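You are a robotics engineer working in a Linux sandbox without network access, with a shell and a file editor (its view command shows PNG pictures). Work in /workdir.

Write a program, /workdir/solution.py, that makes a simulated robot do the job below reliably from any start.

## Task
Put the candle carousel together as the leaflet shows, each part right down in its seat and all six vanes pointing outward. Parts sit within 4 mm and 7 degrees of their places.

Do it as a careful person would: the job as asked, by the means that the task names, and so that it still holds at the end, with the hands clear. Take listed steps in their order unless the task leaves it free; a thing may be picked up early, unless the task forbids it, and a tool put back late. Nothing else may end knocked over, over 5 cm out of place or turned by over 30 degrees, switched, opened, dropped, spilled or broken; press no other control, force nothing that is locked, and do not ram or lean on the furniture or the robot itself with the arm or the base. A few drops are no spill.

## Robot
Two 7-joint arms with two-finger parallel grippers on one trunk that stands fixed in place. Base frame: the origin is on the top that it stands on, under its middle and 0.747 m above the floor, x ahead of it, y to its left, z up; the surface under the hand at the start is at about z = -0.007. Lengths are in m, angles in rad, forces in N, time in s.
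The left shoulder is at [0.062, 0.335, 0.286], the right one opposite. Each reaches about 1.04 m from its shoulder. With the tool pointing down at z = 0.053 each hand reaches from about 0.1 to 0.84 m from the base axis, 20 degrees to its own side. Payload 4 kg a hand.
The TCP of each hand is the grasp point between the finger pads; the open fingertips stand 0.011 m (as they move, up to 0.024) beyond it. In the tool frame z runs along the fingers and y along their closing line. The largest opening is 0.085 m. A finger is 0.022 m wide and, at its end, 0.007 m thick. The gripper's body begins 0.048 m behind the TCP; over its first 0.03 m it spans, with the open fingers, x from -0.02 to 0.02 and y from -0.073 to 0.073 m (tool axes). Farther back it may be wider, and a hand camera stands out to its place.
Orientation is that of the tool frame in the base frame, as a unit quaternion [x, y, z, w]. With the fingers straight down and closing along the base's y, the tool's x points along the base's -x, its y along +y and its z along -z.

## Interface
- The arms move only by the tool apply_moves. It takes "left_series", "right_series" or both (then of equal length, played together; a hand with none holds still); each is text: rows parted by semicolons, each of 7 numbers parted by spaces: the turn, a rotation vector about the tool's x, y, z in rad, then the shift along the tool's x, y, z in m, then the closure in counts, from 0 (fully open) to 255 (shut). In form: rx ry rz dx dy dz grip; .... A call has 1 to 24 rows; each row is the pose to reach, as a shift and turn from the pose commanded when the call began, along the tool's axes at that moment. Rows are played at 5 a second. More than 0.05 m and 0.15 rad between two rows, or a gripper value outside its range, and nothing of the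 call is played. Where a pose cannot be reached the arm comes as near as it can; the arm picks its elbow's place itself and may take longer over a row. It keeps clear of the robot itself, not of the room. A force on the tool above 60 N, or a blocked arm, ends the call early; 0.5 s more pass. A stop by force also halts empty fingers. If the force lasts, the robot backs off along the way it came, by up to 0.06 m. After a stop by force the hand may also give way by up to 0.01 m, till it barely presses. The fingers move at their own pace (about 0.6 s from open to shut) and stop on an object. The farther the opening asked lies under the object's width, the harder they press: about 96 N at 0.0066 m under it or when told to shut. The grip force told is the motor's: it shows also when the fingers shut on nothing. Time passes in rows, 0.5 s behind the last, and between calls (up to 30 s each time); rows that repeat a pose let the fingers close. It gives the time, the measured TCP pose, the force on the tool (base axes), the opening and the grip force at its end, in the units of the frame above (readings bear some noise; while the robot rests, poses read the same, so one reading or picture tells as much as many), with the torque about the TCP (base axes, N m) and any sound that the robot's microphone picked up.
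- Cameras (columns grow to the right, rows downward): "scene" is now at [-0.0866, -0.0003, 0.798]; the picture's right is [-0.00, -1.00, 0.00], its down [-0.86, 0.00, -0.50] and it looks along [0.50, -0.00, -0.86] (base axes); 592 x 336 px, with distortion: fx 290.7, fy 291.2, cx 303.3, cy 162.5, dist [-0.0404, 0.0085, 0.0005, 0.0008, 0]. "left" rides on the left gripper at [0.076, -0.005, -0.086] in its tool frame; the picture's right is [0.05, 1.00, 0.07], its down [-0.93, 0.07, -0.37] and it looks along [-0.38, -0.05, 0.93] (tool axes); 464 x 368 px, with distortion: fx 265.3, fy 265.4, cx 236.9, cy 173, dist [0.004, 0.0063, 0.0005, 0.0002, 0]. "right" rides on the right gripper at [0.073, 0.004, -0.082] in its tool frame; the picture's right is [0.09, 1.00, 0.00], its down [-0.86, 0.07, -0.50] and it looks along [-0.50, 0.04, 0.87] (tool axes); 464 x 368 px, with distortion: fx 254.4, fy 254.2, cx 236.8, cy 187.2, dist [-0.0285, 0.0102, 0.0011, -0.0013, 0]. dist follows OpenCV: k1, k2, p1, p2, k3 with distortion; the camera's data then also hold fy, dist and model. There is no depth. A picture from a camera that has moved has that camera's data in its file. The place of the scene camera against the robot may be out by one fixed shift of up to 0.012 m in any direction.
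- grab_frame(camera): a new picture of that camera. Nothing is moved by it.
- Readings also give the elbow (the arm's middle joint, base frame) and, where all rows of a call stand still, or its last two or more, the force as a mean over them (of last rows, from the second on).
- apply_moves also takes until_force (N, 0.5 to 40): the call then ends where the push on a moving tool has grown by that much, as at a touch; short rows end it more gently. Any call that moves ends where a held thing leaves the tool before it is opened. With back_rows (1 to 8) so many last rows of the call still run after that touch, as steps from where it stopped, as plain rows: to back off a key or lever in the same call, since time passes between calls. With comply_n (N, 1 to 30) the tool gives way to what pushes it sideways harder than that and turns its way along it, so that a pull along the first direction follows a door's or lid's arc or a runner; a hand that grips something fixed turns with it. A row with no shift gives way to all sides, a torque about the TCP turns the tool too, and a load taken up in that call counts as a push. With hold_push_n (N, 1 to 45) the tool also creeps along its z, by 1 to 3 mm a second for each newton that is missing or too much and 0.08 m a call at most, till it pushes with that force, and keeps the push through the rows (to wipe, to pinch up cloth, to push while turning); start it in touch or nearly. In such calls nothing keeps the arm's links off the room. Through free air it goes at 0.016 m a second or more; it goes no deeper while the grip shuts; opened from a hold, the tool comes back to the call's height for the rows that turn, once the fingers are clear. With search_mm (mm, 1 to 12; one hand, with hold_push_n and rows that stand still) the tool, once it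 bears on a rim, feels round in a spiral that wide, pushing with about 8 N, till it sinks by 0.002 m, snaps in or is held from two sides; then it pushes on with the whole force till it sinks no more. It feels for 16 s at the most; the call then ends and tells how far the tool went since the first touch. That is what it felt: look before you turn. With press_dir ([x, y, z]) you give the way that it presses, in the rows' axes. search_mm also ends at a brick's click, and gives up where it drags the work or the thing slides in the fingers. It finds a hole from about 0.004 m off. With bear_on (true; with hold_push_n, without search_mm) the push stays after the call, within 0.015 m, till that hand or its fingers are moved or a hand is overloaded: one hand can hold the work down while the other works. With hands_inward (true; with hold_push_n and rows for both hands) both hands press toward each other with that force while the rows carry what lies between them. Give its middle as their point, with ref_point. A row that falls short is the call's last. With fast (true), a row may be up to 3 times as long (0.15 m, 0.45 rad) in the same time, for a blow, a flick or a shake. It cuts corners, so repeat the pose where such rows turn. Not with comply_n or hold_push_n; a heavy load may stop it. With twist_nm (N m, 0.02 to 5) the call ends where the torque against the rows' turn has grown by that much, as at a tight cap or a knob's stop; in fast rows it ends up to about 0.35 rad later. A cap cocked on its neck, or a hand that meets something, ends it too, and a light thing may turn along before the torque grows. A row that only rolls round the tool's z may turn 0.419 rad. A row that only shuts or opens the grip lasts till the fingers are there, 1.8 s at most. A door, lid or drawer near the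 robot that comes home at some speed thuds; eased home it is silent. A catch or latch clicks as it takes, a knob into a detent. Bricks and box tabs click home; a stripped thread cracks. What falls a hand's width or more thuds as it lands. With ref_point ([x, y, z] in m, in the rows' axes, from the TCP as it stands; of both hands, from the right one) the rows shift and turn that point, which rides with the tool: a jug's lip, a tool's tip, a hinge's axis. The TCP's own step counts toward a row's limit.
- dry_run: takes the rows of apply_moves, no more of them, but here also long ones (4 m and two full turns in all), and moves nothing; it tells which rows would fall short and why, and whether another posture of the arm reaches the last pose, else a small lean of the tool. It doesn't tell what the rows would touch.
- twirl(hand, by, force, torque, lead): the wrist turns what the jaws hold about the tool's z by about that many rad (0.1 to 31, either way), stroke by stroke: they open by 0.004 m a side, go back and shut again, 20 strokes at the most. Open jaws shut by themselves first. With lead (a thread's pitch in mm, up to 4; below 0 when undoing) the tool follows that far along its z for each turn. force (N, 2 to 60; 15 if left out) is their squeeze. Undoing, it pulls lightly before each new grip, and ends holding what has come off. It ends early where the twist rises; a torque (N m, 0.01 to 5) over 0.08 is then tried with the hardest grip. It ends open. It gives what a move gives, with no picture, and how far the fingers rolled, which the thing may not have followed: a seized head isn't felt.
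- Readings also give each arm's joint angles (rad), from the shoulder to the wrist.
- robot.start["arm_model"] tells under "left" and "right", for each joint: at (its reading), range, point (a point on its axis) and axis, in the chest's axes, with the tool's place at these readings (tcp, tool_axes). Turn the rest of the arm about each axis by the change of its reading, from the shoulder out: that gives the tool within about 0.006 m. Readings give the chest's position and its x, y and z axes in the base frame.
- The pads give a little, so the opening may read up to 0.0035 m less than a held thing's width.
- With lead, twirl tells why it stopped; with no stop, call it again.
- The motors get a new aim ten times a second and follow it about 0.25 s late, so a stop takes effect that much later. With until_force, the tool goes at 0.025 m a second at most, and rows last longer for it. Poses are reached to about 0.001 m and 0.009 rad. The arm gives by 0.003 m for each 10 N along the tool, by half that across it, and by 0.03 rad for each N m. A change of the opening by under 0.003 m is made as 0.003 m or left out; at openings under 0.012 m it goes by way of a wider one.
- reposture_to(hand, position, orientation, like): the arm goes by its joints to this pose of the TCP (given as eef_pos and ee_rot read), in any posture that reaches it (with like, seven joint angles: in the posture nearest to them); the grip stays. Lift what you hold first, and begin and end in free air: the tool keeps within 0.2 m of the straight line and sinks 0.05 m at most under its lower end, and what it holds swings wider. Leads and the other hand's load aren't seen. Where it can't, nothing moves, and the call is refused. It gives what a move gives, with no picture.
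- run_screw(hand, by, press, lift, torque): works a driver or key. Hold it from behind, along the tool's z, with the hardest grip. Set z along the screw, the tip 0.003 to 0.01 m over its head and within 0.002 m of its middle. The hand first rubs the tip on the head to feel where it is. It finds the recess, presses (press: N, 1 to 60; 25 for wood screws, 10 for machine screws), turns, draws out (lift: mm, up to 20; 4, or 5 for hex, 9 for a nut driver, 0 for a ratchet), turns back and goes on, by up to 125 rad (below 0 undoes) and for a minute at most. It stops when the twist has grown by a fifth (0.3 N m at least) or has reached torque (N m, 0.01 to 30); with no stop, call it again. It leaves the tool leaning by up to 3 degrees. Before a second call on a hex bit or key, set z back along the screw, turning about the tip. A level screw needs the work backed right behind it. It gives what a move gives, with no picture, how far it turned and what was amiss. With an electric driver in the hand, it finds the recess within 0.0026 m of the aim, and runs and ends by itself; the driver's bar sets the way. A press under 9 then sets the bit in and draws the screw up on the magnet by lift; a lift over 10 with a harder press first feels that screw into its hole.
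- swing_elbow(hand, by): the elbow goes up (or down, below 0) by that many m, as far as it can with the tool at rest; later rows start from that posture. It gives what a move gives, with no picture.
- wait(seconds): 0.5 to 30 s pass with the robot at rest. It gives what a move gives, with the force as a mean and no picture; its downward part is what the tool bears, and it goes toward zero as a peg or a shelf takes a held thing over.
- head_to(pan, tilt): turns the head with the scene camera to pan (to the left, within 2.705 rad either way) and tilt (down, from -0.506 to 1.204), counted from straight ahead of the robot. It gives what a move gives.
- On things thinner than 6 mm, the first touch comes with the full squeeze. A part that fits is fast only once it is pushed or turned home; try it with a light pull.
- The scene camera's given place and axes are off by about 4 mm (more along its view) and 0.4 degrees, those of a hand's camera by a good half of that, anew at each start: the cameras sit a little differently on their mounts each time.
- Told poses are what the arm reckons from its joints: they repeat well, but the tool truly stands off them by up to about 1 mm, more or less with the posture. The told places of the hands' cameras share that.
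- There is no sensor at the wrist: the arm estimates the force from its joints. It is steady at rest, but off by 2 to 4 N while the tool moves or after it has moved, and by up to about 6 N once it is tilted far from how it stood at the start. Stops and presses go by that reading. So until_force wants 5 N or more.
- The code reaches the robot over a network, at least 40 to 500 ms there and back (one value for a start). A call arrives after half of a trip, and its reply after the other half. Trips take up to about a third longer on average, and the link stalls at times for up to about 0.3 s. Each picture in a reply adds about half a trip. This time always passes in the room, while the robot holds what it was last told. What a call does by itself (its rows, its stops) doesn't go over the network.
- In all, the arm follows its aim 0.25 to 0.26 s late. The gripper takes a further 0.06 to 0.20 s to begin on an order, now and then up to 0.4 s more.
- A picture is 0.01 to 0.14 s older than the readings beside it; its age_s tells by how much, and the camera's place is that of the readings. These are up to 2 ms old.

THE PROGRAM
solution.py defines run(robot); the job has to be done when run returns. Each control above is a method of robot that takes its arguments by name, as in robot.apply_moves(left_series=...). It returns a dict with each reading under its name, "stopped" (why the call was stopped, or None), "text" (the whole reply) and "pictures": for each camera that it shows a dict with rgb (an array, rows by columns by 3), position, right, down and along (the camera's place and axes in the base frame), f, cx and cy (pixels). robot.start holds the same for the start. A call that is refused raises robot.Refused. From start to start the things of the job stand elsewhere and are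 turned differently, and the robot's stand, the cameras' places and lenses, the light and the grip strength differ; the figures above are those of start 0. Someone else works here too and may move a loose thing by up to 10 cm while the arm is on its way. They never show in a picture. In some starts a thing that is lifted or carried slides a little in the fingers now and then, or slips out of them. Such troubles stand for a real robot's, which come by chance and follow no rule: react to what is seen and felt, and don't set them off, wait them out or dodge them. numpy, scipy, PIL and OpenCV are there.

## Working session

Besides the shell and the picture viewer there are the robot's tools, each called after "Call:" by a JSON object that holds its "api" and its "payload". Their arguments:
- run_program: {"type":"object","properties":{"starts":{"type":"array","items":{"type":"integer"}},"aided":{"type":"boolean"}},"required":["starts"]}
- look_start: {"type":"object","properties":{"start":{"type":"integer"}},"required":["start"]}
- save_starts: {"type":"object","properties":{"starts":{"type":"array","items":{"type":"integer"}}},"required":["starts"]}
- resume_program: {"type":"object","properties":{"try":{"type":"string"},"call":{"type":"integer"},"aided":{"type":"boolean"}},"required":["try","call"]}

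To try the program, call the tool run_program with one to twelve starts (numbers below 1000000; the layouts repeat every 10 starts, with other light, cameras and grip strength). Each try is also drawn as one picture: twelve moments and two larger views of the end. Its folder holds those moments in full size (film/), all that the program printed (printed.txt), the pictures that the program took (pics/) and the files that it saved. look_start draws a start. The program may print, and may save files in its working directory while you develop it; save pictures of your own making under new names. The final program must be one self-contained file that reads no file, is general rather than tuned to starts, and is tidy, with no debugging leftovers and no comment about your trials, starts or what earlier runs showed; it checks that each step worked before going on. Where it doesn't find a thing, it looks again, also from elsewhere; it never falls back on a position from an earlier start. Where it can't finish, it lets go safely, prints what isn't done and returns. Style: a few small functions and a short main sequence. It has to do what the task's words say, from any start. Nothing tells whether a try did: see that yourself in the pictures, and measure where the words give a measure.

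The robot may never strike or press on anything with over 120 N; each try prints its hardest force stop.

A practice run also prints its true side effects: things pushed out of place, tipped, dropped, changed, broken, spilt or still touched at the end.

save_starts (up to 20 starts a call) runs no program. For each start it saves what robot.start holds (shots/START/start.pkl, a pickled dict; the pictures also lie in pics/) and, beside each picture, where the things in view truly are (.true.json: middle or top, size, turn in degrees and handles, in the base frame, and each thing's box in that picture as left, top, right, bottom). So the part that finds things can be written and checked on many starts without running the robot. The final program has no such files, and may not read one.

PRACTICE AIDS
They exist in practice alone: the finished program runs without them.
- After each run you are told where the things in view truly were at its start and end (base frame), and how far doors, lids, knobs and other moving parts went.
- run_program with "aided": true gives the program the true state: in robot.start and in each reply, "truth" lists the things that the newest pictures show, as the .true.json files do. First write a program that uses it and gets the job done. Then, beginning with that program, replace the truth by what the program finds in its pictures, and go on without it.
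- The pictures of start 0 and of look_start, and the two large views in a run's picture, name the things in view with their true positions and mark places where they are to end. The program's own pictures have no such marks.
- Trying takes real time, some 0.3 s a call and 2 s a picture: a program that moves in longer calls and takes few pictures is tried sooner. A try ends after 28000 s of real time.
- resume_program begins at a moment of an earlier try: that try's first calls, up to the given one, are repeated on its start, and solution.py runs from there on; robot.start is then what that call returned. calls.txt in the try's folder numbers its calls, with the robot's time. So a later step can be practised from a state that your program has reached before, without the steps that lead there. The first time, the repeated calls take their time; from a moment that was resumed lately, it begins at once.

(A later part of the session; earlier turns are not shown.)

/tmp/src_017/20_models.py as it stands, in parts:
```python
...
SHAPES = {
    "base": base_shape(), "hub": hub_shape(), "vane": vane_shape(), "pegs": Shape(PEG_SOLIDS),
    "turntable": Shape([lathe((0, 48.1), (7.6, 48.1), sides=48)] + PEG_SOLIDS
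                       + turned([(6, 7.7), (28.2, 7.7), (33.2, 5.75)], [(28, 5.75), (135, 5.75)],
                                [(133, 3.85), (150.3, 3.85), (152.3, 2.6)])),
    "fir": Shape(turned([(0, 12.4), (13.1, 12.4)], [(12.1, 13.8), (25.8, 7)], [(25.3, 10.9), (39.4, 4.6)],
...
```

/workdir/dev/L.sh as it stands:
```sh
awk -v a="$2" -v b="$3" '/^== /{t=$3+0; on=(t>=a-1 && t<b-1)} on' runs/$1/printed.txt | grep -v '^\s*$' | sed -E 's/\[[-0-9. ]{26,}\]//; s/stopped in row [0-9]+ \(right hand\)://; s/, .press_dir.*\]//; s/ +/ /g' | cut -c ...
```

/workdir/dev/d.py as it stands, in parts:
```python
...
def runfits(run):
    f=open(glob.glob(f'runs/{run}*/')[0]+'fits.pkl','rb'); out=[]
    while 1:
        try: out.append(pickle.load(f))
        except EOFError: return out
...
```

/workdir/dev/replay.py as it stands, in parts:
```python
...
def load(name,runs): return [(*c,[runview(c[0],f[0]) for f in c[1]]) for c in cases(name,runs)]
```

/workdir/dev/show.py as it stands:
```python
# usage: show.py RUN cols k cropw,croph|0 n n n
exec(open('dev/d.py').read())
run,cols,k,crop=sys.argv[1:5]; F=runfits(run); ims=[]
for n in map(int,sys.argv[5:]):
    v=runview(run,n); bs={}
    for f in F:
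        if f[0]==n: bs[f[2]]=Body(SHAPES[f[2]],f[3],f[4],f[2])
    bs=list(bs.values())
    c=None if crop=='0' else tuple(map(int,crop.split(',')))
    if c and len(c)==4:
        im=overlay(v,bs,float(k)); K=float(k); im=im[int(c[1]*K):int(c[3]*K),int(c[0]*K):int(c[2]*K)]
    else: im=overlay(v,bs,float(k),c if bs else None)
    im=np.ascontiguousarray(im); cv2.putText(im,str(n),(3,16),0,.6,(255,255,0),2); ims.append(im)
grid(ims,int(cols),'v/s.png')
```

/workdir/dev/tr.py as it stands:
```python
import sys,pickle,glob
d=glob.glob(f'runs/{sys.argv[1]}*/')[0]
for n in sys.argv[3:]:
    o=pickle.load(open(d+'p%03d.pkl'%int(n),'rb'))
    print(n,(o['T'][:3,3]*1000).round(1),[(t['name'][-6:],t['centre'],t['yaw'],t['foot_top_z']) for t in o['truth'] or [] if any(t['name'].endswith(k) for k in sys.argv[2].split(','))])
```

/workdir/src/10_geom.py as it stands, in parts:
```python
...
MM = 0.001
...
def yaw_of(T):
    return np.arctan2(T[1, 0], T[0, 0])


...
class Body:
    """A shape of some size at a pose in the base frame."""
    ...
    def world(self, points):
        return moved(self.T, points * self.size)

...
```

View /workdir/v/s.png

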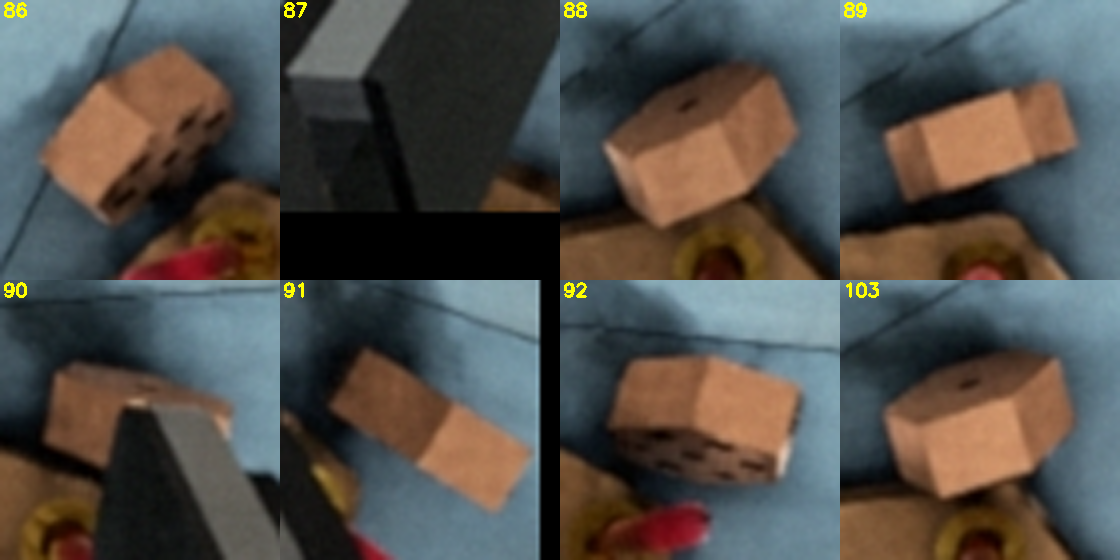

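```bash
cd /workdir && export OMP_NUM_THREADS=1 OPENBLAS_NUM_THREADS=1; cat dev/err.py | head -40; cat > /tmp/a.py <<'E'
exec(open('dev/d.py').read())
np.set_printoptions(precision=1,suppress=True,linewidth=200)
for run in ('023_start120','023_start122'):
    print(run)
    for f in runfits(run):
        if f[2] in('turntable','snowman','fir') and 17<f[0]<40 and f[1]!='approach':
            o=pickle.load(open(glob.glob(f'runs/{run}/')[0]+'p%03d.pkl'%f[0],'rb'))
            t=[t for t in o['truth'] if t['name'].endswith(f[2])]
            if not t: continue
            t=t[0]; b=Body(SHAPES[f[2]],f[3],f[4]); h=b.shape.corners[:,2].max()/2
            c=b.world(np.array([0,0,h])); e=(c-t['centre'])/MM
            print(' ',f[0],f[1],f[2],'err',e,'tool',e@o['T'][:3,:3],'yaw %.1f true %.0f'%(np.degrees(yaw_of(b.T)),t['yaw']),'tilt',t.get('tilt'),round(np.degrees(np.arccos(-o['T'][2,2]))))
E
python /tmp/a.py
```

```text
# errors along the camera's level view direction (and up) against truth
exec(open('dev/d.py').read())
names=sys.argv[1].split(',')
for d in sorted(sum([glob.glob(f'runs/{p}*/') for p in sys.argv[2:]],[])):
    run=d[5:-1]; cur=None; k=0
    for n,what,name,T,size,before in runfits(run):
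        if what=='approach':
            if name in names and (name!=cur or k>2): k=0; print('\n'+run[-4:],name[:4],end=' ')
            cur=name
        if cur not in names or what=='seated': continue
        k+=1
        if k>9 or what=='in hand' and k<8: continue
        o=pickle.load(open(d+'p%03d.pkl'%n,'rb')); b=Body(SHAPES[name],T,size,name); c=b.world((b.shape.corners.min(0)+b.shape.corners.max(0))/2)
        ts=[np.array(t['centre']) for t in o['truth'] if NAMES.get(t['name'])==name]
        if not ts: print(what[:2],'?',end=' '); continue
        e=min((c-t for t in ts),key=np.linalg.norm)/MM; u=unit(np.cross(UP,o['T'][:3,1]))
        if what=='gripped': print('cam%.0f'%np.degrees(np.arccos(-o['picture']['along'][2])),end=' ')
        print(f'{what[:2] if what!="carrier" else name[:2].upper()} {e@u:.1f},{e@np.cross(UP,u):.1f},{e[2]:.1f}',end=' |')
023_start120
  18 seated turntable err [ 0.8 -0.1  1. ] tool [ 0.7  0.5 -1. ] yaw -22.6 true 105 tilt 0 0
  21 gripped fir err [0.3 0.1 0.2] tool [ 0.2 -0.  -0.3] yaw 3.6 true 160 tilt 0 30
  22 in hand fir err [ 0.2 -0.6 -0.8] tool [0.1 0.6 0.8] yaw 4.7 true 159 tilt 30 0
  22 carrier turntable err [ 0.8 -0.1  1. ] tool [ 0.8  0.3 -1. ] yaw 16.3 true 105 tilt 0 0
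  23 in hand fir err [-0.7 -0.8 -0.7] tool [-0.5  0.6  1.1] yaw 6.3 true 163 tilt 0 30
  23 carrier turntable err [ 0.5 -0.3  0.7] tool [ 0.   0.5 -0.8] yaw 15.8 true 105 tilt 0 30
  24 in hand fir err [-0.4 -0.1 -0.4] tool [-0.2 -0.   0.5] yaw 5.8 true 163 tilt 0 30
  24 carrier turntable err [ 0.7 -0.3  0.6] tool [ 0.2  0.4 -0.8] yaw 15.2 true 105 tilt 0 30
  25 seated fir err [-0.1  0.5  0.7] tool [ 0.  -0.5 -0.7] yaw 5.2 true 162 tilt 0 0
  28 gripped snowman err [0.6 0.7 1. ] tool [ 0.9  0.6 -0.9] yaw -4.0 true -177 tilt 0 10
  29 in hand snowman err [0.4 0.1 0.6] tool [ 0.3  0.3 -0.6] yaw -34.7 true 153 tilt 10 0
  29 carrier turntable err [ 0.6 -0.1  1. ] tool [ 0.3  0.6 -1. ] yaw 14.7 true 106 tilt 0 0
  30 in hand snowman err [1.  0.7 1.1] tool [ 1.3  0.4 -0.9] yaw -35.5 true 152 tilt 0 10
  30 carrier turntable err [ 0.5 -0.4  1.1] tool [ 0.2  0.6 -1.1] yaw 16.4 true 106 tilt 0 10
  31 in hand snowman err [0.9 0.6 0.8] tool [ 1.1  0.4 -0.6] yaw -33.4 true 154 tilt 0 10
  31 carrier turntable err [ 0.5 -0.5  0.9] tool [-0.   0.7 -1. ] yaw 19.7 true 106 tilt 0 10
  32 in hand snowman err [0.6 0.3 1.3] tool [ 0.8  0.3 -1.1] yaw -30.5 true 157 tilt 0 10
  32 carrier turntable err [ 0.4 -0.4  1.1] tool [ 0.   0.5 -1.1] yaw 21.8 true 106 tilt 0 10
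  33 in hand snowman err [0.4 0.3 1. ] tool [ 0.6  0.2 -0.9] yaw -28.2 true 159 tilt 0 10
  33 carrier turntable err [ 0.5 -0.6  0.8] tool [-0.1  0.7 -0.9] yaw 25.0 true 106 tilt 0 10
  34 in hand snowman err [0.7 0.2 0.6] tool [ 0.6  0.6 -0.5] yaw -25.0 true 163 tilt 0 10
  34 carrier turntable err [ 0.9 -0.4  1. ] tool [ 0.2  1.  -1. ] yaw 28.0 true 105 tilt 0 10
  35 in hand snowman err [0.6 0.1 1. ] tool [ 0.5  0.6 -0.9] yaw -21.5 true 166 tilt 1 10
  35 carrier turntable err [ 0.6 -0.3  1. ] tool [ 0.1  0.7 -0.9] yaw 24.4 true 105 tilt 0 10
  36 in hand snowman err [ 0.8 -0.1  0.7] tool [ 0.3  0.8 -0.6] yaw -25.4 true 162 tilt 1 10
  36 carrier turntable err [ 0.9 -0.2  0.9] tool [ 0.3  0.9 -0.8] yaw 28.9 true 105 tilt 0 10
  37 in hand snowman err [ 0.4 -0.1  0.9] tool [ 0.2  0.4 -0.9] yaw -20.9 true 167 tilt 1 10
  37 carrier turntable err [ 0.7 -0.5  1. ] tool [-0.   0.9 -1. ] yaw 32.6 true 105 tilt 0 10
  38 in hand snowman err [0.1 0.6 1.2] tool [ 0.8 -0.1 -1.1] yaw -17.3 true 171 tilt 1 11
  38 carrier turntable err [ 0.1 -0.4  1.2] tool [-0.1  0.2 -1.2] yaw 33.9 true 104 tilt 0 11
  39 in hand snowman err [0.1 0.  0.4] tool [ 0.1  0.1 -0.4] yaw -16.2 true 172 tilt 0 10
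  39 carrier turntable err [-0.1 -0.5  1. ] tool [-0.3  0.  -1. ] yaw 36.8 true 104 tilt 0 10
023_start122
  18 seated turntable err [-1.1  0.5  0.3] tool [-0.6 -1.1 -0.3] yaw -12.8 true 137 tilt 0 0
  21 gripped fir err [-0.8  0.7  0.1] tool [ 0.4 -1.  -0.3] yaw -5.3 true 31 tilt 0 30
  22 in hand fir err [0.1 1.1 0.8] tool [ 0.8 -0.9 -0.8] yaw -44.3 true -11 tilt 30 0
  22 carrier turntable err [-0.7  0.8  0.1] tool [-0.  -1.1 -0.1] yaw 47.2 true 137 tilt 0 0
  23 in hand fir err [-0.2  0.7  0.7] tool [-0.1 -0.7 -0.7] yaw -42.8 true -6 tilt 0 30
  23 carrier turntable err [-0.9  0.3  0.6] tool [-0.7 -0.8 -0.2] yaw 47.0 true 137 tilt 0 30
  24 in hand fir err [-0.4  1.5  0.4] tool [ 0.3 -1.5 -0.6] yaw -42.8 true -6 tilt 0 30
  24 carrier turntable err [-0.9  0.6  0.4] tool [-0.5 -1.  -0.2] yaw 47.1 true 137 tilt 0 30
  25 seated fir err [-1.4  1.   0.6] tool [-0.5 -1.6 -0.6] yaw -42.8 true -6 tilt 0 0
  28 gripped snowman err [-1.4 -0.4 -0.1] tool [-1.3 -0.5 -0.2] yaw 6.2 true 158 tilt 0 10
  29 in hand snowman err [-1.4  1.  -0.5] tool [-1.3 -1.1  0.5] yaw -23.2 true 129 tilt 10 0
  29 carrier turntable err [-1.3  0.4 -0.1] tool [-1.3 -0.6  0.1] yaw 47.3 true 137 tilt 0 0
  30 in hand snowman err [-1.   1.  -0.2] tool [-0.9 -1.1 -0. ] yaw -22.5 true 130 tilt 0 10
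  30 carrier turntable err [-0.6  0.6  0.3] tool [-0.5 -0.7 -0.4] yaw 46.9 true 137 tilt 0 10
  31 in hand snowman err [-0.9  0.6  0.4] tool [-0.8 -0.7 -0.5] yaw -23.1 true 129 tilt 0 10
  31 carrier turntable err [-0.6  0.6  0.2] tool [-0.5 -0.6 -0.2] yaw 49.6 true 137 tilt 0 10
  32 in hand snowman err [-0.4  1.  -0.4] tool [-0.3 -1.   0.3] yaw -20.4 true 132 tilt 0 10
  32 carrier turntable err [-0.7  1.1  0. ] tool [-0.5 -1.2 -0.1] yaw 51.8 true 137 tilt 0 10
  33 in hand snowman err [-0.8  1.1  0.4] tool [-0.4 -1.2 -0.5] yaw -18.1 true 134 tilt 0 10
  33 carrier turntable err [-0.6  0.7  0.1] tool [-0.4 -0.8 -0.2] yaw 54.1 true 137 tilt 0 10
  34 in hand snowman err [-0.3  0.3 -0.2] tool [-0.2 -0.3  0.2] yaw -15.8 true 136 tilt 0 10
  34 carrier turntable err [-1.1  1.1  0. ] tool [-0.8 -1.3 -0.2] yaw 54.3 true 137 tilt 0 10
  35 in hand snowman err [-1.   0.5 -0. ] tool [-0.8 -0.7 -0.1] yaw -15.8 true 136 tilt 0 10
  35 carrier turntable err [-1.1  1.   0. ] tool [-0.8 -1.3 -0.2] yaw 57.3 true 137 tilt 0 10
  36 in hand snowman err [-1.2  0.8 -0.2] tool [-0.9 -1.1 -0. ] yaw -12.5 true 140 tilt 0 11
  36 carrier turntable err [-1.3  1.   0. ] tool [-0.9 -1.4 -0.2] yaw 59.8 true 137 tilt 0 11
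  37 in hand snowman err [-0.7  0.5 -0.3] tool [-0.6 -0.7  0.2] yaw -10.2 true 142 tilt 0 11
  37 carrier turntable err [-1.3  0.8 -0.1] tool [-1.  -1.2 -0.1] yaw 61.5 true 137 tilt 0 11
  38 in hand snowman err [-0.1  0.3  0.2] tool [ 0.  -0.3 -0.2] yaw -8.6 true 144 tilt 0 10
  38 carrier turntable err [-1.1  1.   0.2] tool [-0.6 -1.3 -0.3] yaw 61.7 true 136 tilt 0 10
  39 in hand snowman err [-0.3  0.9 -0.2] tool [-0.  -1.   0.2] yaw -8.1 true 144 tilt 0 10
  39 carrier turntable err [-1.2  0.7  0. ] tool [-0.9 -1.1 -0.2] yaw 64.6 true 136 tilt 0 10
```

```bash
cd /workdir && export OMP_NUM_THREADS=1 OPENBLAS_NUM_THREADS=1; python dev/show.py 023_start122 3 2.2 110,100,340,320 29 30 31 23 24 35
```

```text
(no output)
```

View /workdir/v/s.png

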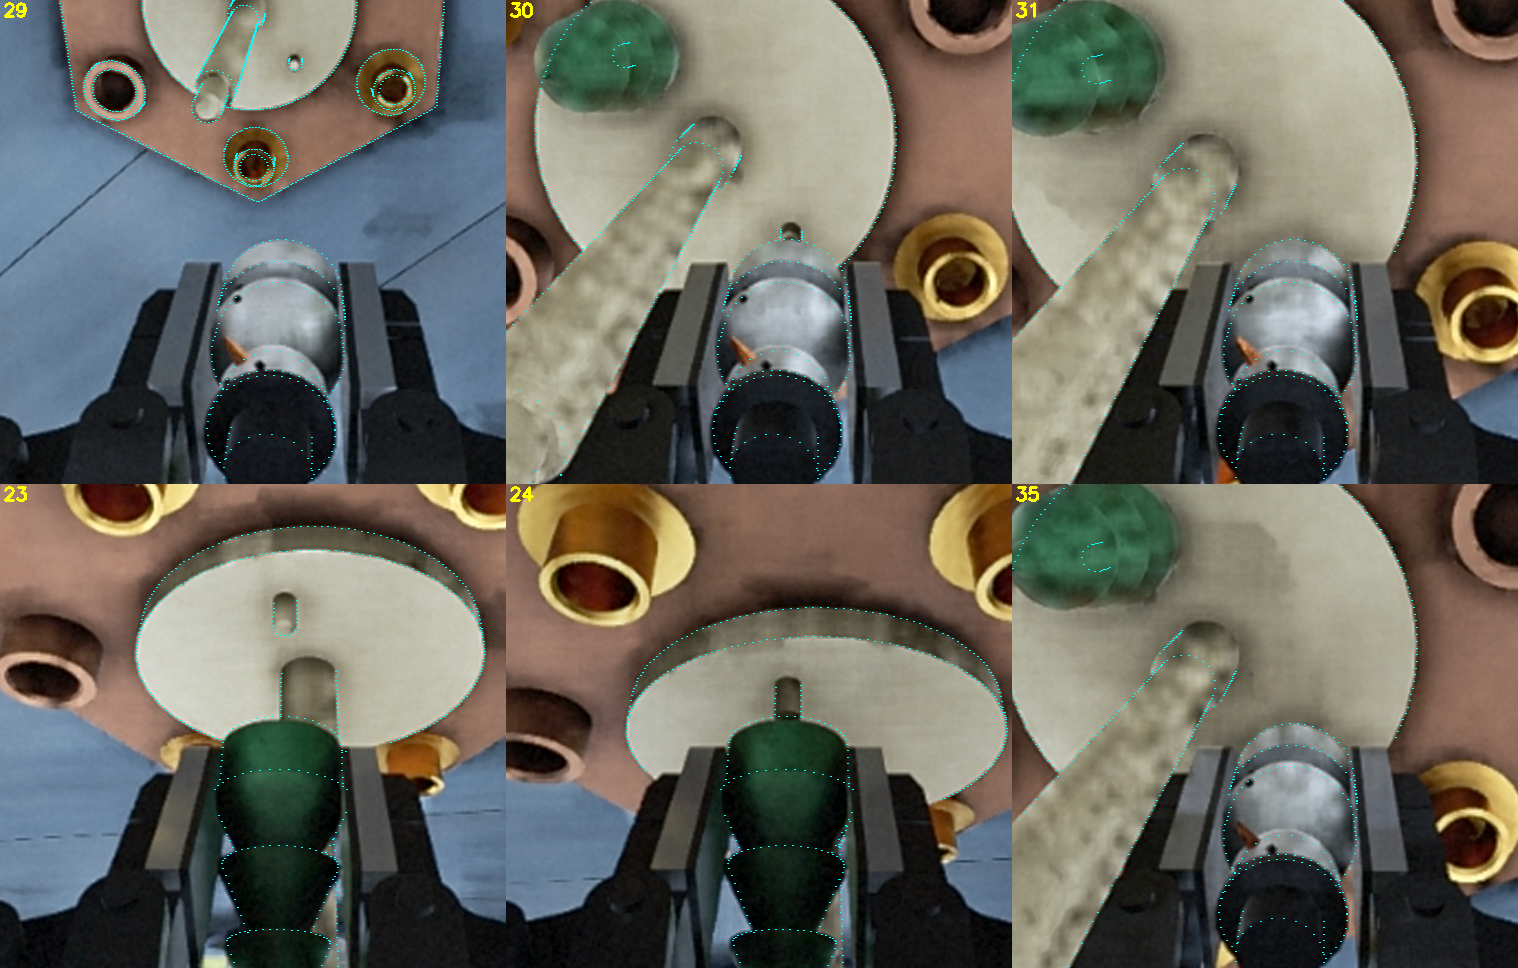

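```bash
cd /workdir && export OMP_NUM_THREADS=1 OPENBLAS_NUM_THREADS=1; bash dev/L.sh 023_start121 507 786 130 | grep -v " mv \|PUSH\|^found" | cut -c1-90 | head -24; python - <<'E'
import glob,pickle
for d in sorted(glob.glob('runs/01[1367]*/')+glob.glob('runs/023*/')):
    L=[l.split() for l in open(d+'printed.txt') if 'seated turntable' in l or 'seated fir' in l or 'seated snowman' in l]
    y=[]
    for l in L:
        o=pickle.load(open(d+'p%03d.pkl'%int(l[0][1:]),'rb')); y+=[round(t['yaw']) for t in o['truth'] if t['name']=='turntable']
    print([b-a for a,b in zip(y,y[1:])],end='')
E
python dev/show.py 023_start121 4 1.6 120,100,350,368 69 70 71 72 73 75 79 83;  python dev/tr.py 023_start121 candle 68 70 71 72 73 | cut -c1-400
```

```text
== candle 507.1
 plan [0.6]
 p63 approach candle q 0.72 0.52 [ 0.2 -0.4 -0. ] [-0. -0. -0.3]
 p64 approach candle q 0.72 0.39 [ 0. -0.1 0.1] [ 0. -0. 0.]
 gap 0.0132 0.0128 Hold(point=(0, 0, 42), width=12.8, reach=16, slack=16, yaw=0, roll=0)
 p65 gripped candle q 0.00 0.00 [0. 0. 0.] [ 0. -0. 0.]
 p66 in hand candle q 1.44 1.78 SLIDE [ 0.6 -6. 1.6]
 p66 carrier base q 0.62 0.62 [-1.2 1.2 0.1] [ 0. 0. -0.4]
 p67 in hand candle q 1.51 1.90 SLIDE [ 0. -7.2 -1.2]
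 p67 carrier base q 0.54 0.54 [ 0.6 -0.3 -0.2] [ 0. -0. -0.]
 p68 in hand candle q 1.43 1.78 SLIDE [ 0.6 -8.8 1. ]
 p68 carrier base q 0.55 0.55 [-0.1 -0.2 -0.1] [ 0. 0. -0.]
 p69 in hand candle q 1.35 1.67 SLIDE [ 1.2 -8. 4.2]
 p69 carrier base q 0.53 0.53 [ 0.3 -0.5 0.2] [ 0. 0. -0.2]
 p70 in hand candle q 1.58 1.74 SLIDE [ 1.6 -1.4 5.2]
 p70 carrier base q 0.53 0.53 [ 0.3 -1.5 0. ] [ 0. -0. -0.4]
 p71 in hand candle q 1.58 1.86 SLIDE [ 0.8 -8. 5.8]
 p71 carrier base q 0.09 0.09 [ 5.3 -5.1 0.3] [ 0. -0. -5.1]
 p72 in hand candle q 1.53 1.72 SLIDE [ 1.6 -7. 0.4]
 p72 carrier base q 0.22 0.22 [-0.4 -0.8 -0.1] [-0. 0. -0.4]
 p73 in hand candle q 1.55 1.80 SLIDE [ 0.4 -8.8 3. ]
 p73 carrier base q 0.54 0.54 [-0.5 -1.7 -0.2] [ 0. 0. -0.6]
 p74 in hand candle q 1.53 1.69 SLIDE [ 0. -4.8 -3.6]
 p74 carrier base q 0.55 0.55 [ 0.5 -0.2 0.1] [ 0. 0. -0.3]
[-1, -4][-2, -1][1, 0][-1, 0][2, -5][2, -1][-1, 1][1, 1][1, -3][0, -2][1, -1][0, -1][-1, -1][1, -4][2, -1][-1, -1][3, -1][0, -1][-1, -1][-1, -1][-1, -3][-1, -1][0, -2][-2, 1][1, -4][0, -1][1, 1][-1, 0][0, 1][0, -1][-2, -1][0, -1][1, 1][-3, 0][-1, -1][1, -1][1, -1][0, -11]68 [421.9  25.1  77.3] [('candle', [0.422, 0.025, 0.061], -123.0, [0.027, 0.095]), ('candle', [0.345, -0.084, 0.05], -21.0, [0.017, 0.084]), ('candle', [0.484, -0.018, 0.05], 61.0, [0.017, 0.084]), ('candle', [0.408, -0.128, 0.05], -33.0, [0.017, 0.084])]
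70 [421.2  25.4  77.9] [('candle', [0.423, 0.024, 0.061], -123.0, [0.027, 0.095]), ('candle', [0.345, -0.085, 0.05], -21.0, [0.017, 0.084]), ('candle', [0.485, -0.022, 0.05], 60.0, [0.017, 0.084]), ('candle', [0.408, -0.13, 0.05], -34.0, [0.017, 0.084])]
71 [422.3  26.5 103.1] [('candle', [0.423, 0.024, 0.087], -124.0, [0.053, 0.121]), ('candle', [0.34, -0.083, 0.071], -24.0, [0.037, 0.106]), ('candle', [0.482, -0.027, 0.086], 57.0, [0.052, 0.121]), ('candle', [0.4, -0.13, 0.075], -37.0, [0.041, 0.11])]
72 [421.7  23.8  77.3] [('candle', [0.423, 0.022, 0.061], -124.0, [0.027, 0.095]), ('candle', [0.344, -0.087, 0.051], -23.0, [0.017, 0.085]), ('candle', [0.485, -0.028, 0.058], 58.0, [0.024, 0.092]), ('candle', [0.405, -0.134, 0.051], -35.0, [0.017, 0.085])]
73 [422.1  23.9  79.7] [('candle', [0.422, 0.023, 0.063], -123.0, [0.029, 0.097]), ('candle', [0.345, -0.086, 0.05], -22.0, [0.017, 0.084]), ('candle', [0.485, -0.024, 0.05], 58.0, [0.017, 0.084]), ('candle', [0.407, -0.131, 0.05], -35.0, [0.017, 0.084])]
```

View /workdir/v/s.png

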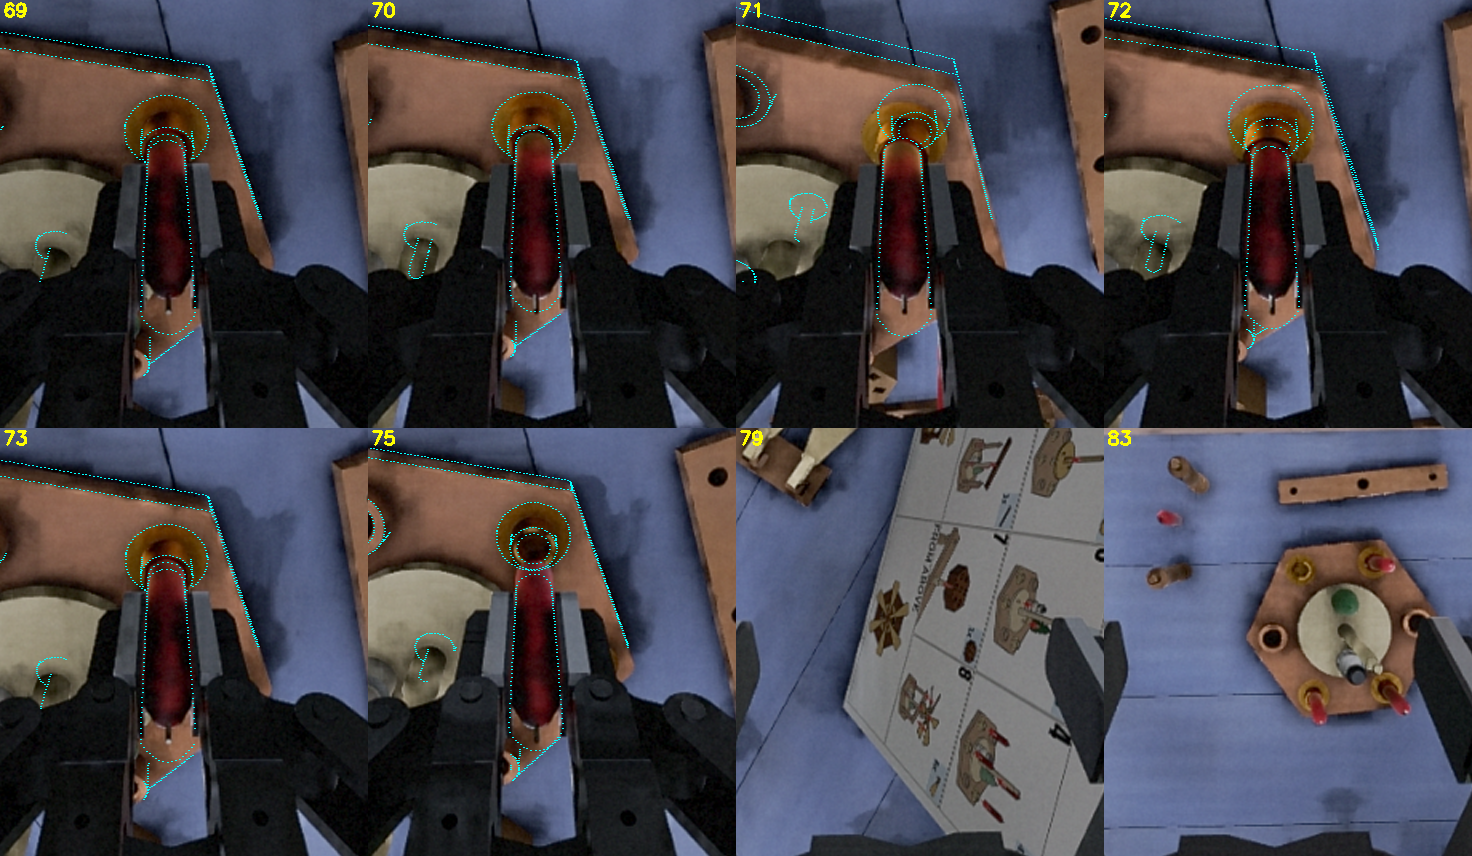

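```bash
cd /workdir && wc -l src/*.py && cat src/10_geom.py src/20_models.py
```

```text
  204 src/10_geom.py
  103 src/20_models.py
  171 src/30_vision.py
  123 src/40_search.py
  131 src/50_arm.py
   91 src/60_plan.py
  410 src/70_job.py
 1233 total
"""Assembles the candle carousel with the right hand, guided by that hand's camera.

Every part has a solid model. Parts are found by colour and shape, measured by fitting the
model's outline to the pictures, and seated by a guarded push whose depth is checked.
"""
import collections
import contextlib
import functools
import itertools

import cv2
import numpy as np
from scipy import ndimage
from scipy.spatial import ConvexHull
from scipy.spatial.transform import Rotation

MM = 0.001
UP = np.array([0.0, 0.0, 1.0])


class Trouble(Exception):
    """A step did not work."""


def check(ok, complaint):
    if not ok:
        raise Trouble(complaint)


# ---------------------------------------------------------------- geometry

def unit(v):
    return v / (np.linalg.norm(v, axis=-1, keepdims=True) + 1e-12)


def pose(at=(0, 0, 0), turn=(0, 0, 0)):
    T = np.eye(4)
    T[:3, :3], T[:3, 3] = cv2.Rodrigues(np.array(turn, float))[0], at
    return T


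def yawed(angle, at=(0, 0, 0)):
    return pose(at, (0, 0, angle))


def placings(places, turns):
    """A stack of poses: every turn about the vertical at every place."""
    poses = np.repeat([yawed(a) for a in turns], len(places), 0)
    poses[:, :3, 3] = np.tile(places, (len(turns), 1))
    return poses


def inv(T):
    return np.linalg.inv(T)


def moved(T, points):
    """Points as carried by one pose, or by each of a stack of poses."""
    if T.ndim == 3:
        return points @ T[:, :3, :3].transpose(0, 2, 1) + T[:, None, :3, 3]
    return points @ T[:3, :3].T + T[:3, 3]


def raised(T, height):
    return pose(UP * height) @ T


def apart(one, other):
    """Roughly how far two poses differ, with a radian counting as 0.1 m."""
    return abs((one - other) * [0.1, 0.1, 0.1, 1]).max()


def turn_of(T):
    return Rotation.from_matrix(T[:3, :3]).as_rotvec()


def yaw_of(T):
    return np.arctan2(T[1, 0], T[0, 0])


def aligning(a, b):
    """The shortest turn that takes direction a to direction b."""
    axis = np.cross(a, b) + [1e-9, 0, 0]
    return pose(turn=axis / np.linalg.norm(axis) * np.arctan2(np.linalg.norm(axis), np.dot(a, b)))


def around(count):
    return np.arange(count) * 2 * np.pi / count


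def spins(count):
    return placings([(0, 0, 0)], around(count))


def ring(radius, z, x=0.0, y=0.0, sides=24, phase=0.0):
    a = around(sides) + phase
    return np.c_[x + radius * np.cos(a), y + radius * np.sin(a), np.full(sides, z)]


def lathe(*profile, **where):
    """Corners of a convex body of revolution, from (z, radius) pairs."""
    return np.vstack([ring(r, z, **where) for z, r in profile])


def box(xs, ys, zs):
    return np.array(list(itertools.product(xs, ys, zs)), float)


class Shape:
    """A union of convex solids with hole rims drawn on it; given in mm, kept in m."""

    def __init__(self, solids, rims=(), lower_rims=()):
        self.solids = [np.asarray(s) * MM for s in solids]
        self.corners = np.vstack(self.solids)
        hulls = [ConvexHull(s) for s in self.solids]
        planes = [np.unique(h.equations.round(7), axis=0) for h in hulls]
        self.planes = np.vstack(planes)
        self.firsts = np.cumsum([0] + [len(p) for p in planes[:-1]])
        edges = [(*np.delete(h.points[h.simplices[i]], k, 0), h.equations[i, :3], h.equations[j, :3])
                 for h in hulls for (i, k), j in np.ndenumerate(h.neighbors)
                 if i < j and h.equations[i, :3] @ h.equations[j, :3] < 0.9999]
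        for loops, face in ((rims, UP), (lower_rims, -UP)):
            edges += [(a * MM, b * MM, face, face) for r in loops for a, b in zip(r, np.roll(r, 1, 0))]
        marks = []
        for a, b, one, other in edges:
            count = max(1, round(np.linalg.norm(b - a) / (1.5 * MM)))
            marks += [(a + (b - a) * (k + 0.5) / count, unit(b - a), one, other) for k in range(count)]
        self.marks, self.along, self.one, self.other = np.array(marks).transpose(1, 0, 2)
        bend = (self.one * self.other).sum(1)
        self.sharp = (bend < 0.5) | (bend > 0.99999)

    @functools.lru_cache(None)
    def cloud(self, near, far):
        """Points spread over the layer between two distances from the surface."""
        points = np.random.default_rng(0).uniform(self.corners.min(0) - far, self.corners.max(0) + far, (8000, 3))
        distance = self.distance(points)
        return points[(near < distance) & (distance < far)][:600]

    @functools.lru_cache(None)
    def skin(self, spacing):
        """Points all over the surface."""
        points = []
        for a, b, c in (solid[face] for solid in self.solids for face in ConvexHull(solid).simplices):
            n = 1 + int(np.linalg.norm([b - a, c - b, a - c], axis=1).max() / spacing)
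            points += [a + (i * (b - a) + j * (c - a)) / n for i in range(n + 1) for j in range(n + 1 - i)]
        apart = np.unique(np.round(np.array(points) / spacing), axis=0, return_index=True)[1]
        return np.vstack([self.corners, np.array(points)[apart]])

    def distance(self, points):
        """A lower bound of each point's distance from the shape, negative inside."""
        d = points @ self.planes[:, :3].T + self.planes[:, 3]
        return np.maximum.reduceat(d, self.firsts, axis=1).min(1)

    def hides(self, points, eye):
        """Whether the shape lies between each point and the eye."""
        at_point = points @ self.planes[:, :3].T + self.planes[:, 3] + 0.1 * MM
        slope = self.planes[:, :3] @ eye + self.planes[:, 3] - at_point + 1e-12
        cut = -at_point / slope
        enter = np.maximum.reduceat(np.where(slope < 0, cut, 0), self.firsts, axis=1)
        leave = np.minimum.reduceat(np.where(slope > 0, cut, 1), self.firsts, axis=1)
        return (np.maximum(enter, 0) < np.minimum(leave, 1)).any(1)

    def outline(self, eye):
        """Indices of the marks that show as edges from the eye."""
        sight = eye - self.marks
        one, other = (self.one * sight).sum(1) > 0, (self.other * sight).sum(1) > 0
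        picked = np.flatnonzero((one != other) | (one & self.sharp))
        return picked[~self.hides(self.marks[picked], eye)]


class Body:
    """A shape of some size at a pose in the base frame."""

    def __init__(self, shape, T, size=1.0, name=""):
        self.shape, self.T, self.size, self.name = shape, T, size, name

    @property
    def at(self):
        return self.T[:3, 3]

    @property
    def top(self):
        return self.world(self.shape.corners)[:, 2].max()

    @property
    def middle(self):
        return self.world(self.shape.cloud(-1, 0).mean(0))

    def posed(self, T):
        return Body(self.shape, T, self.size, self.name)

    def local(self, points):
        return (points - self.at) @ self.T[:3, :3] / self.size

    def world(self, points):
        return moved(self.T, points * self.size)

    def distance(self, points):
        return self.shape.distance(self.local(points)) * self.size

    def hides(self, points, eye):
        return self.shape.hides(self.local(points), self.local(eye))


# ---------------------------------------------------------------- the parts (mm)

SOCKETS = [(74.8, 0), (-74.8, 0)]
CUPS = [(38.39 * a, 66.49 * b) for a in (1, -1) for b in (1, -1)]
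PEGS = [(31.55, 0), (-31.55, 0)]
SLOTS = (np.arange(6) - 2.5) * 53.74


def turned(*pieces):
    return [lathe(*profile) for profile in pieces]


def base_shape():
    solids = [lathe((0, 103.56), (16.1, 103.56), sides=6), lathe((14, 9.6), (19.8, 9.6)),
              lathe((14, 3), (40, 3), (41, 2), sides=12)]
    solids += [lathe((14, 14.57), (30.6, 14.57), x=x, y=y) for x, y in SOCKETS]
    solids += [lathe((14, r), (z, r), x=x, y=y) for x, y in CUPS for z, r in ((31.4, 9.75), (19.1, 16.4))]
    return Shape(solids, [ring(10.42, 30.6, *s) for s in SOCKETS] + [ring(6.9, 31.4, *c) for c in CUPS])


def hub_shape():
    hole = ring(4.15 * 2 ** 0.5, 24.8, x=19.18, sides=4, phase=np.pi / 4)
    return Shape([lathe((0, 32.1), (24.8, 32.1), sides=6, phase=np.pi / 6)],
                 [ring(4.08, 24.8, sides=16)] + [moved(yawed(a), hole) for a in around(6)])


def vane_shape():
    blade = np.vstack([box([x], (-w, w), (-1.2, 1.2)) for x, w in ((27.9, 8.5), (88.2, 22.1), (99.7, 16.2))])
    return Shape([box((-4.8, 30.5), (-4.8, 4.8), (0, 11.3)), box((-3.85, 3.85), (-3.85, 3.85), (-14.7, 2)),
                  moved(pose((0, 0, 5.65), (0.436, 0, 0)), blade)])


PEG_SOLIDS = [lathe((7.5, 2.9), (15.8, 2.9), (17.2, 1.9), x=x, sides=12) for x, _ in PEGS]
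SHAPES = {
    "base": base_shape(), "hub": hub_shape(), "vane": vane_shape(), "pegs": Shape(PEG_SOLIDS),
    "turntable": Shape([lathe((0, 48.1), (7.6, 48.1), sides=48)] + PEG_SOLIDS
                       + turned([(6, 7.7), (28.2, 7.7), (33.2, 5.75)], [(28, 5.75), (135, 5.75)],
                                [(133, 3.85), (150.3, 3.85), (152.3, 2.6)])),
    "fir": Shape(turned([(0, 12.4), (13.1, 12.4)], [(12.1, 13.8), (25.8, 7)], [(25.3, 10.9), (39.4, 4.6)],
                        [(38.9, 9.1), (60.1, 0.3)])),
    "snowman": Shape(turned([(0, 12.7), (12.6, 12.7)],
                            [(12.1, 4.1), (15.7, 8.9), (20.7, 11.7), (26.8, 11.7), (31.8, 8.9), (35.4, 4.1)],
                            [(34.3, 4.1), (38.4, 7.7), (41.9, 8.4), (47.5, 6.4)],
                            [(47, 9.3), (48.5, 9.3)], [(47.5, 5.9), (57.3, 5.9)])),
    "candle": Shape(turned([(0, 5.8), (1, 6.4), (62, 6.4), (65, 4), (66.5, 0.5)])),
    "post": Shape(turned([(0, 9), (0.5, 9.45), (23.5, 9.45), (28, 6.7)], [(27.8, 6.7), (32, 9.3), (37.5, 6.7)],
                         [(37, 6.7), (60, 8.3), (87, 7.9), (99.8, 6.2)], [(99.3, 6.2), (105, 8.9), (113.6, 8.9)],
                         [(113, 3.7), (127, 3.7), (128.4, 2.6)])),
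    "beam": Shape([box((-90.2, 90.2), (-12.5, 12.5), (0, 11.1))],
                  [ring(6.3, 11.1)] + [ring(4.12, 11.1, *s, sides=16) for s in SOCKETS]),
    "rack": Shape([box((-15.1, 32.6), (-153.6, 153.6), (0, 7.2))]
                  + [box((-8.6, 8.6), (y - 8.6, y + 8.6), (5, 22.2)) for y in SLOTS]),
    "leaflet": Shape([np.vstack([box((-12, 0), (-210, 210), [0]), box((-160, -148), (-210, 210), [255])])]),
}

# Colour, number, rotational symmetry, the least score of a match, and the directions that can point down at rest.
Kind = collections.namedtuple("Kind", "colour count symmetry least downs")
KINDS = {
    "robot": Kind("white", 0, 1, 0, []),
    "base": Kind("wood", 1, 2, 0.15, [-UP]),
    "leaflet": Kind("white", 1, 1, 0.08, [-UP]),
    "turntable": Kind("pale", 1, 36, 0.25, [-UP, (0.95, 0, 0.3)]),
    "vane": Kind("pale", 6, 1, 0.22, [(0.05, 0, -1), (0.2, 0.41, -0.89), (0.08, -0.42, 0.9), (-0.16, 0.98, -0.07)]),
    "rack": Kind("wood", 1, 1, 0.15, [-UP]),
    "beam": Kind("wood", 1, 2, 0.25, [-UP, (0, 1, 0)]),
    "hub": Kind("wood", 1, 6, 0.25, [-UP, (1, 0, 0)]),
    "candle": Kind("red", 4, 36, 0.12, [-UP, (1, 0, 0)]),
    "post": Kind("wood", 2, 36, 0.18, [-UP, (1, 0, 0.01)]),
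    "fir": Kind("green", 1, 36, 0.05, [-UP, (0.98, 0, 0.17)]),
    "snowman": Kind("white", 1, 36, 0.18, [-UP, (1, 0, 0.06)]),
}


def fingertip(gap):
    """How far the fingertips stand beyond the TCP at this opening."""
    return (24 - 13 * (gap / 0.085) ** 2) * MM


def way_out(T):
    """The direction along the pads in which a hand at this pose leaves: up, or back if it is rolled over."""
    side, along = T[:3, 1], T[:3, 2]
    return unit(UP - side * side[2] - along * side[2] ** 2)


@functools.lru_cache(None)
def hand_shape(gap_mm, camera=False):
    g, tip = gap_mm / 2, fingertip(gap_mm * MM) / MM
    joint = np.array([62 + g / 6, -64 - g / 2])
    finger = [np.vstack([box((-11.5, 11.5), (g, g + 7), (tip - 39, tip)), box((-8, 8), [g + 14], (tip - 39, tip - 5))]),
              np.vstack([box((-19.5, 19.5), (g, g + 15), (tip - 37, tip - 48)), box((-20, 20), (4, 21), [-85])]),
              np.vstack([box((-8, 8), (g + 10, g + 32), [tip - 43]), box((-8, 8), [joint[0] + 4], joint[1] + [-7, 7])])]
    palm = np.vstack([box((-15, 15), (-24, 24), [-48]), box((-16, 16), (-43, 43), (-75, -100))])
    cameras = [box((60, 108), (-25, 25), (-72, -115)), box((35, 75), (-12, 12), (-100, -140)),
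               box((35, 72), (-47, 47), (-138, -168))]
    return Shape([s * [1, side, 1] for s in finger for side in (1, -1)] + cameras * camera
                 + [palm, lathe((-97, 40), (-330, 54), sides=12), box((-60, -25), (-20, 20), (-82, -122))])


def fixtures():
    """The robot's own trunk and arm bases."""
    trunk = Shape([lathe((0, 56), (120, 56)), box((-60, 90), (-38, 38), (90, 190)), box((-120, 15), (-35, 35), (190, 700))])
    stand = Shape([lathe((0, 52), (340, 52))])
    return [Body(trunk, pose(), name="robot")] + [Body(stand, pose((0.06, y, 0)), name="robot") for y in (0.33, -0.33)]
```

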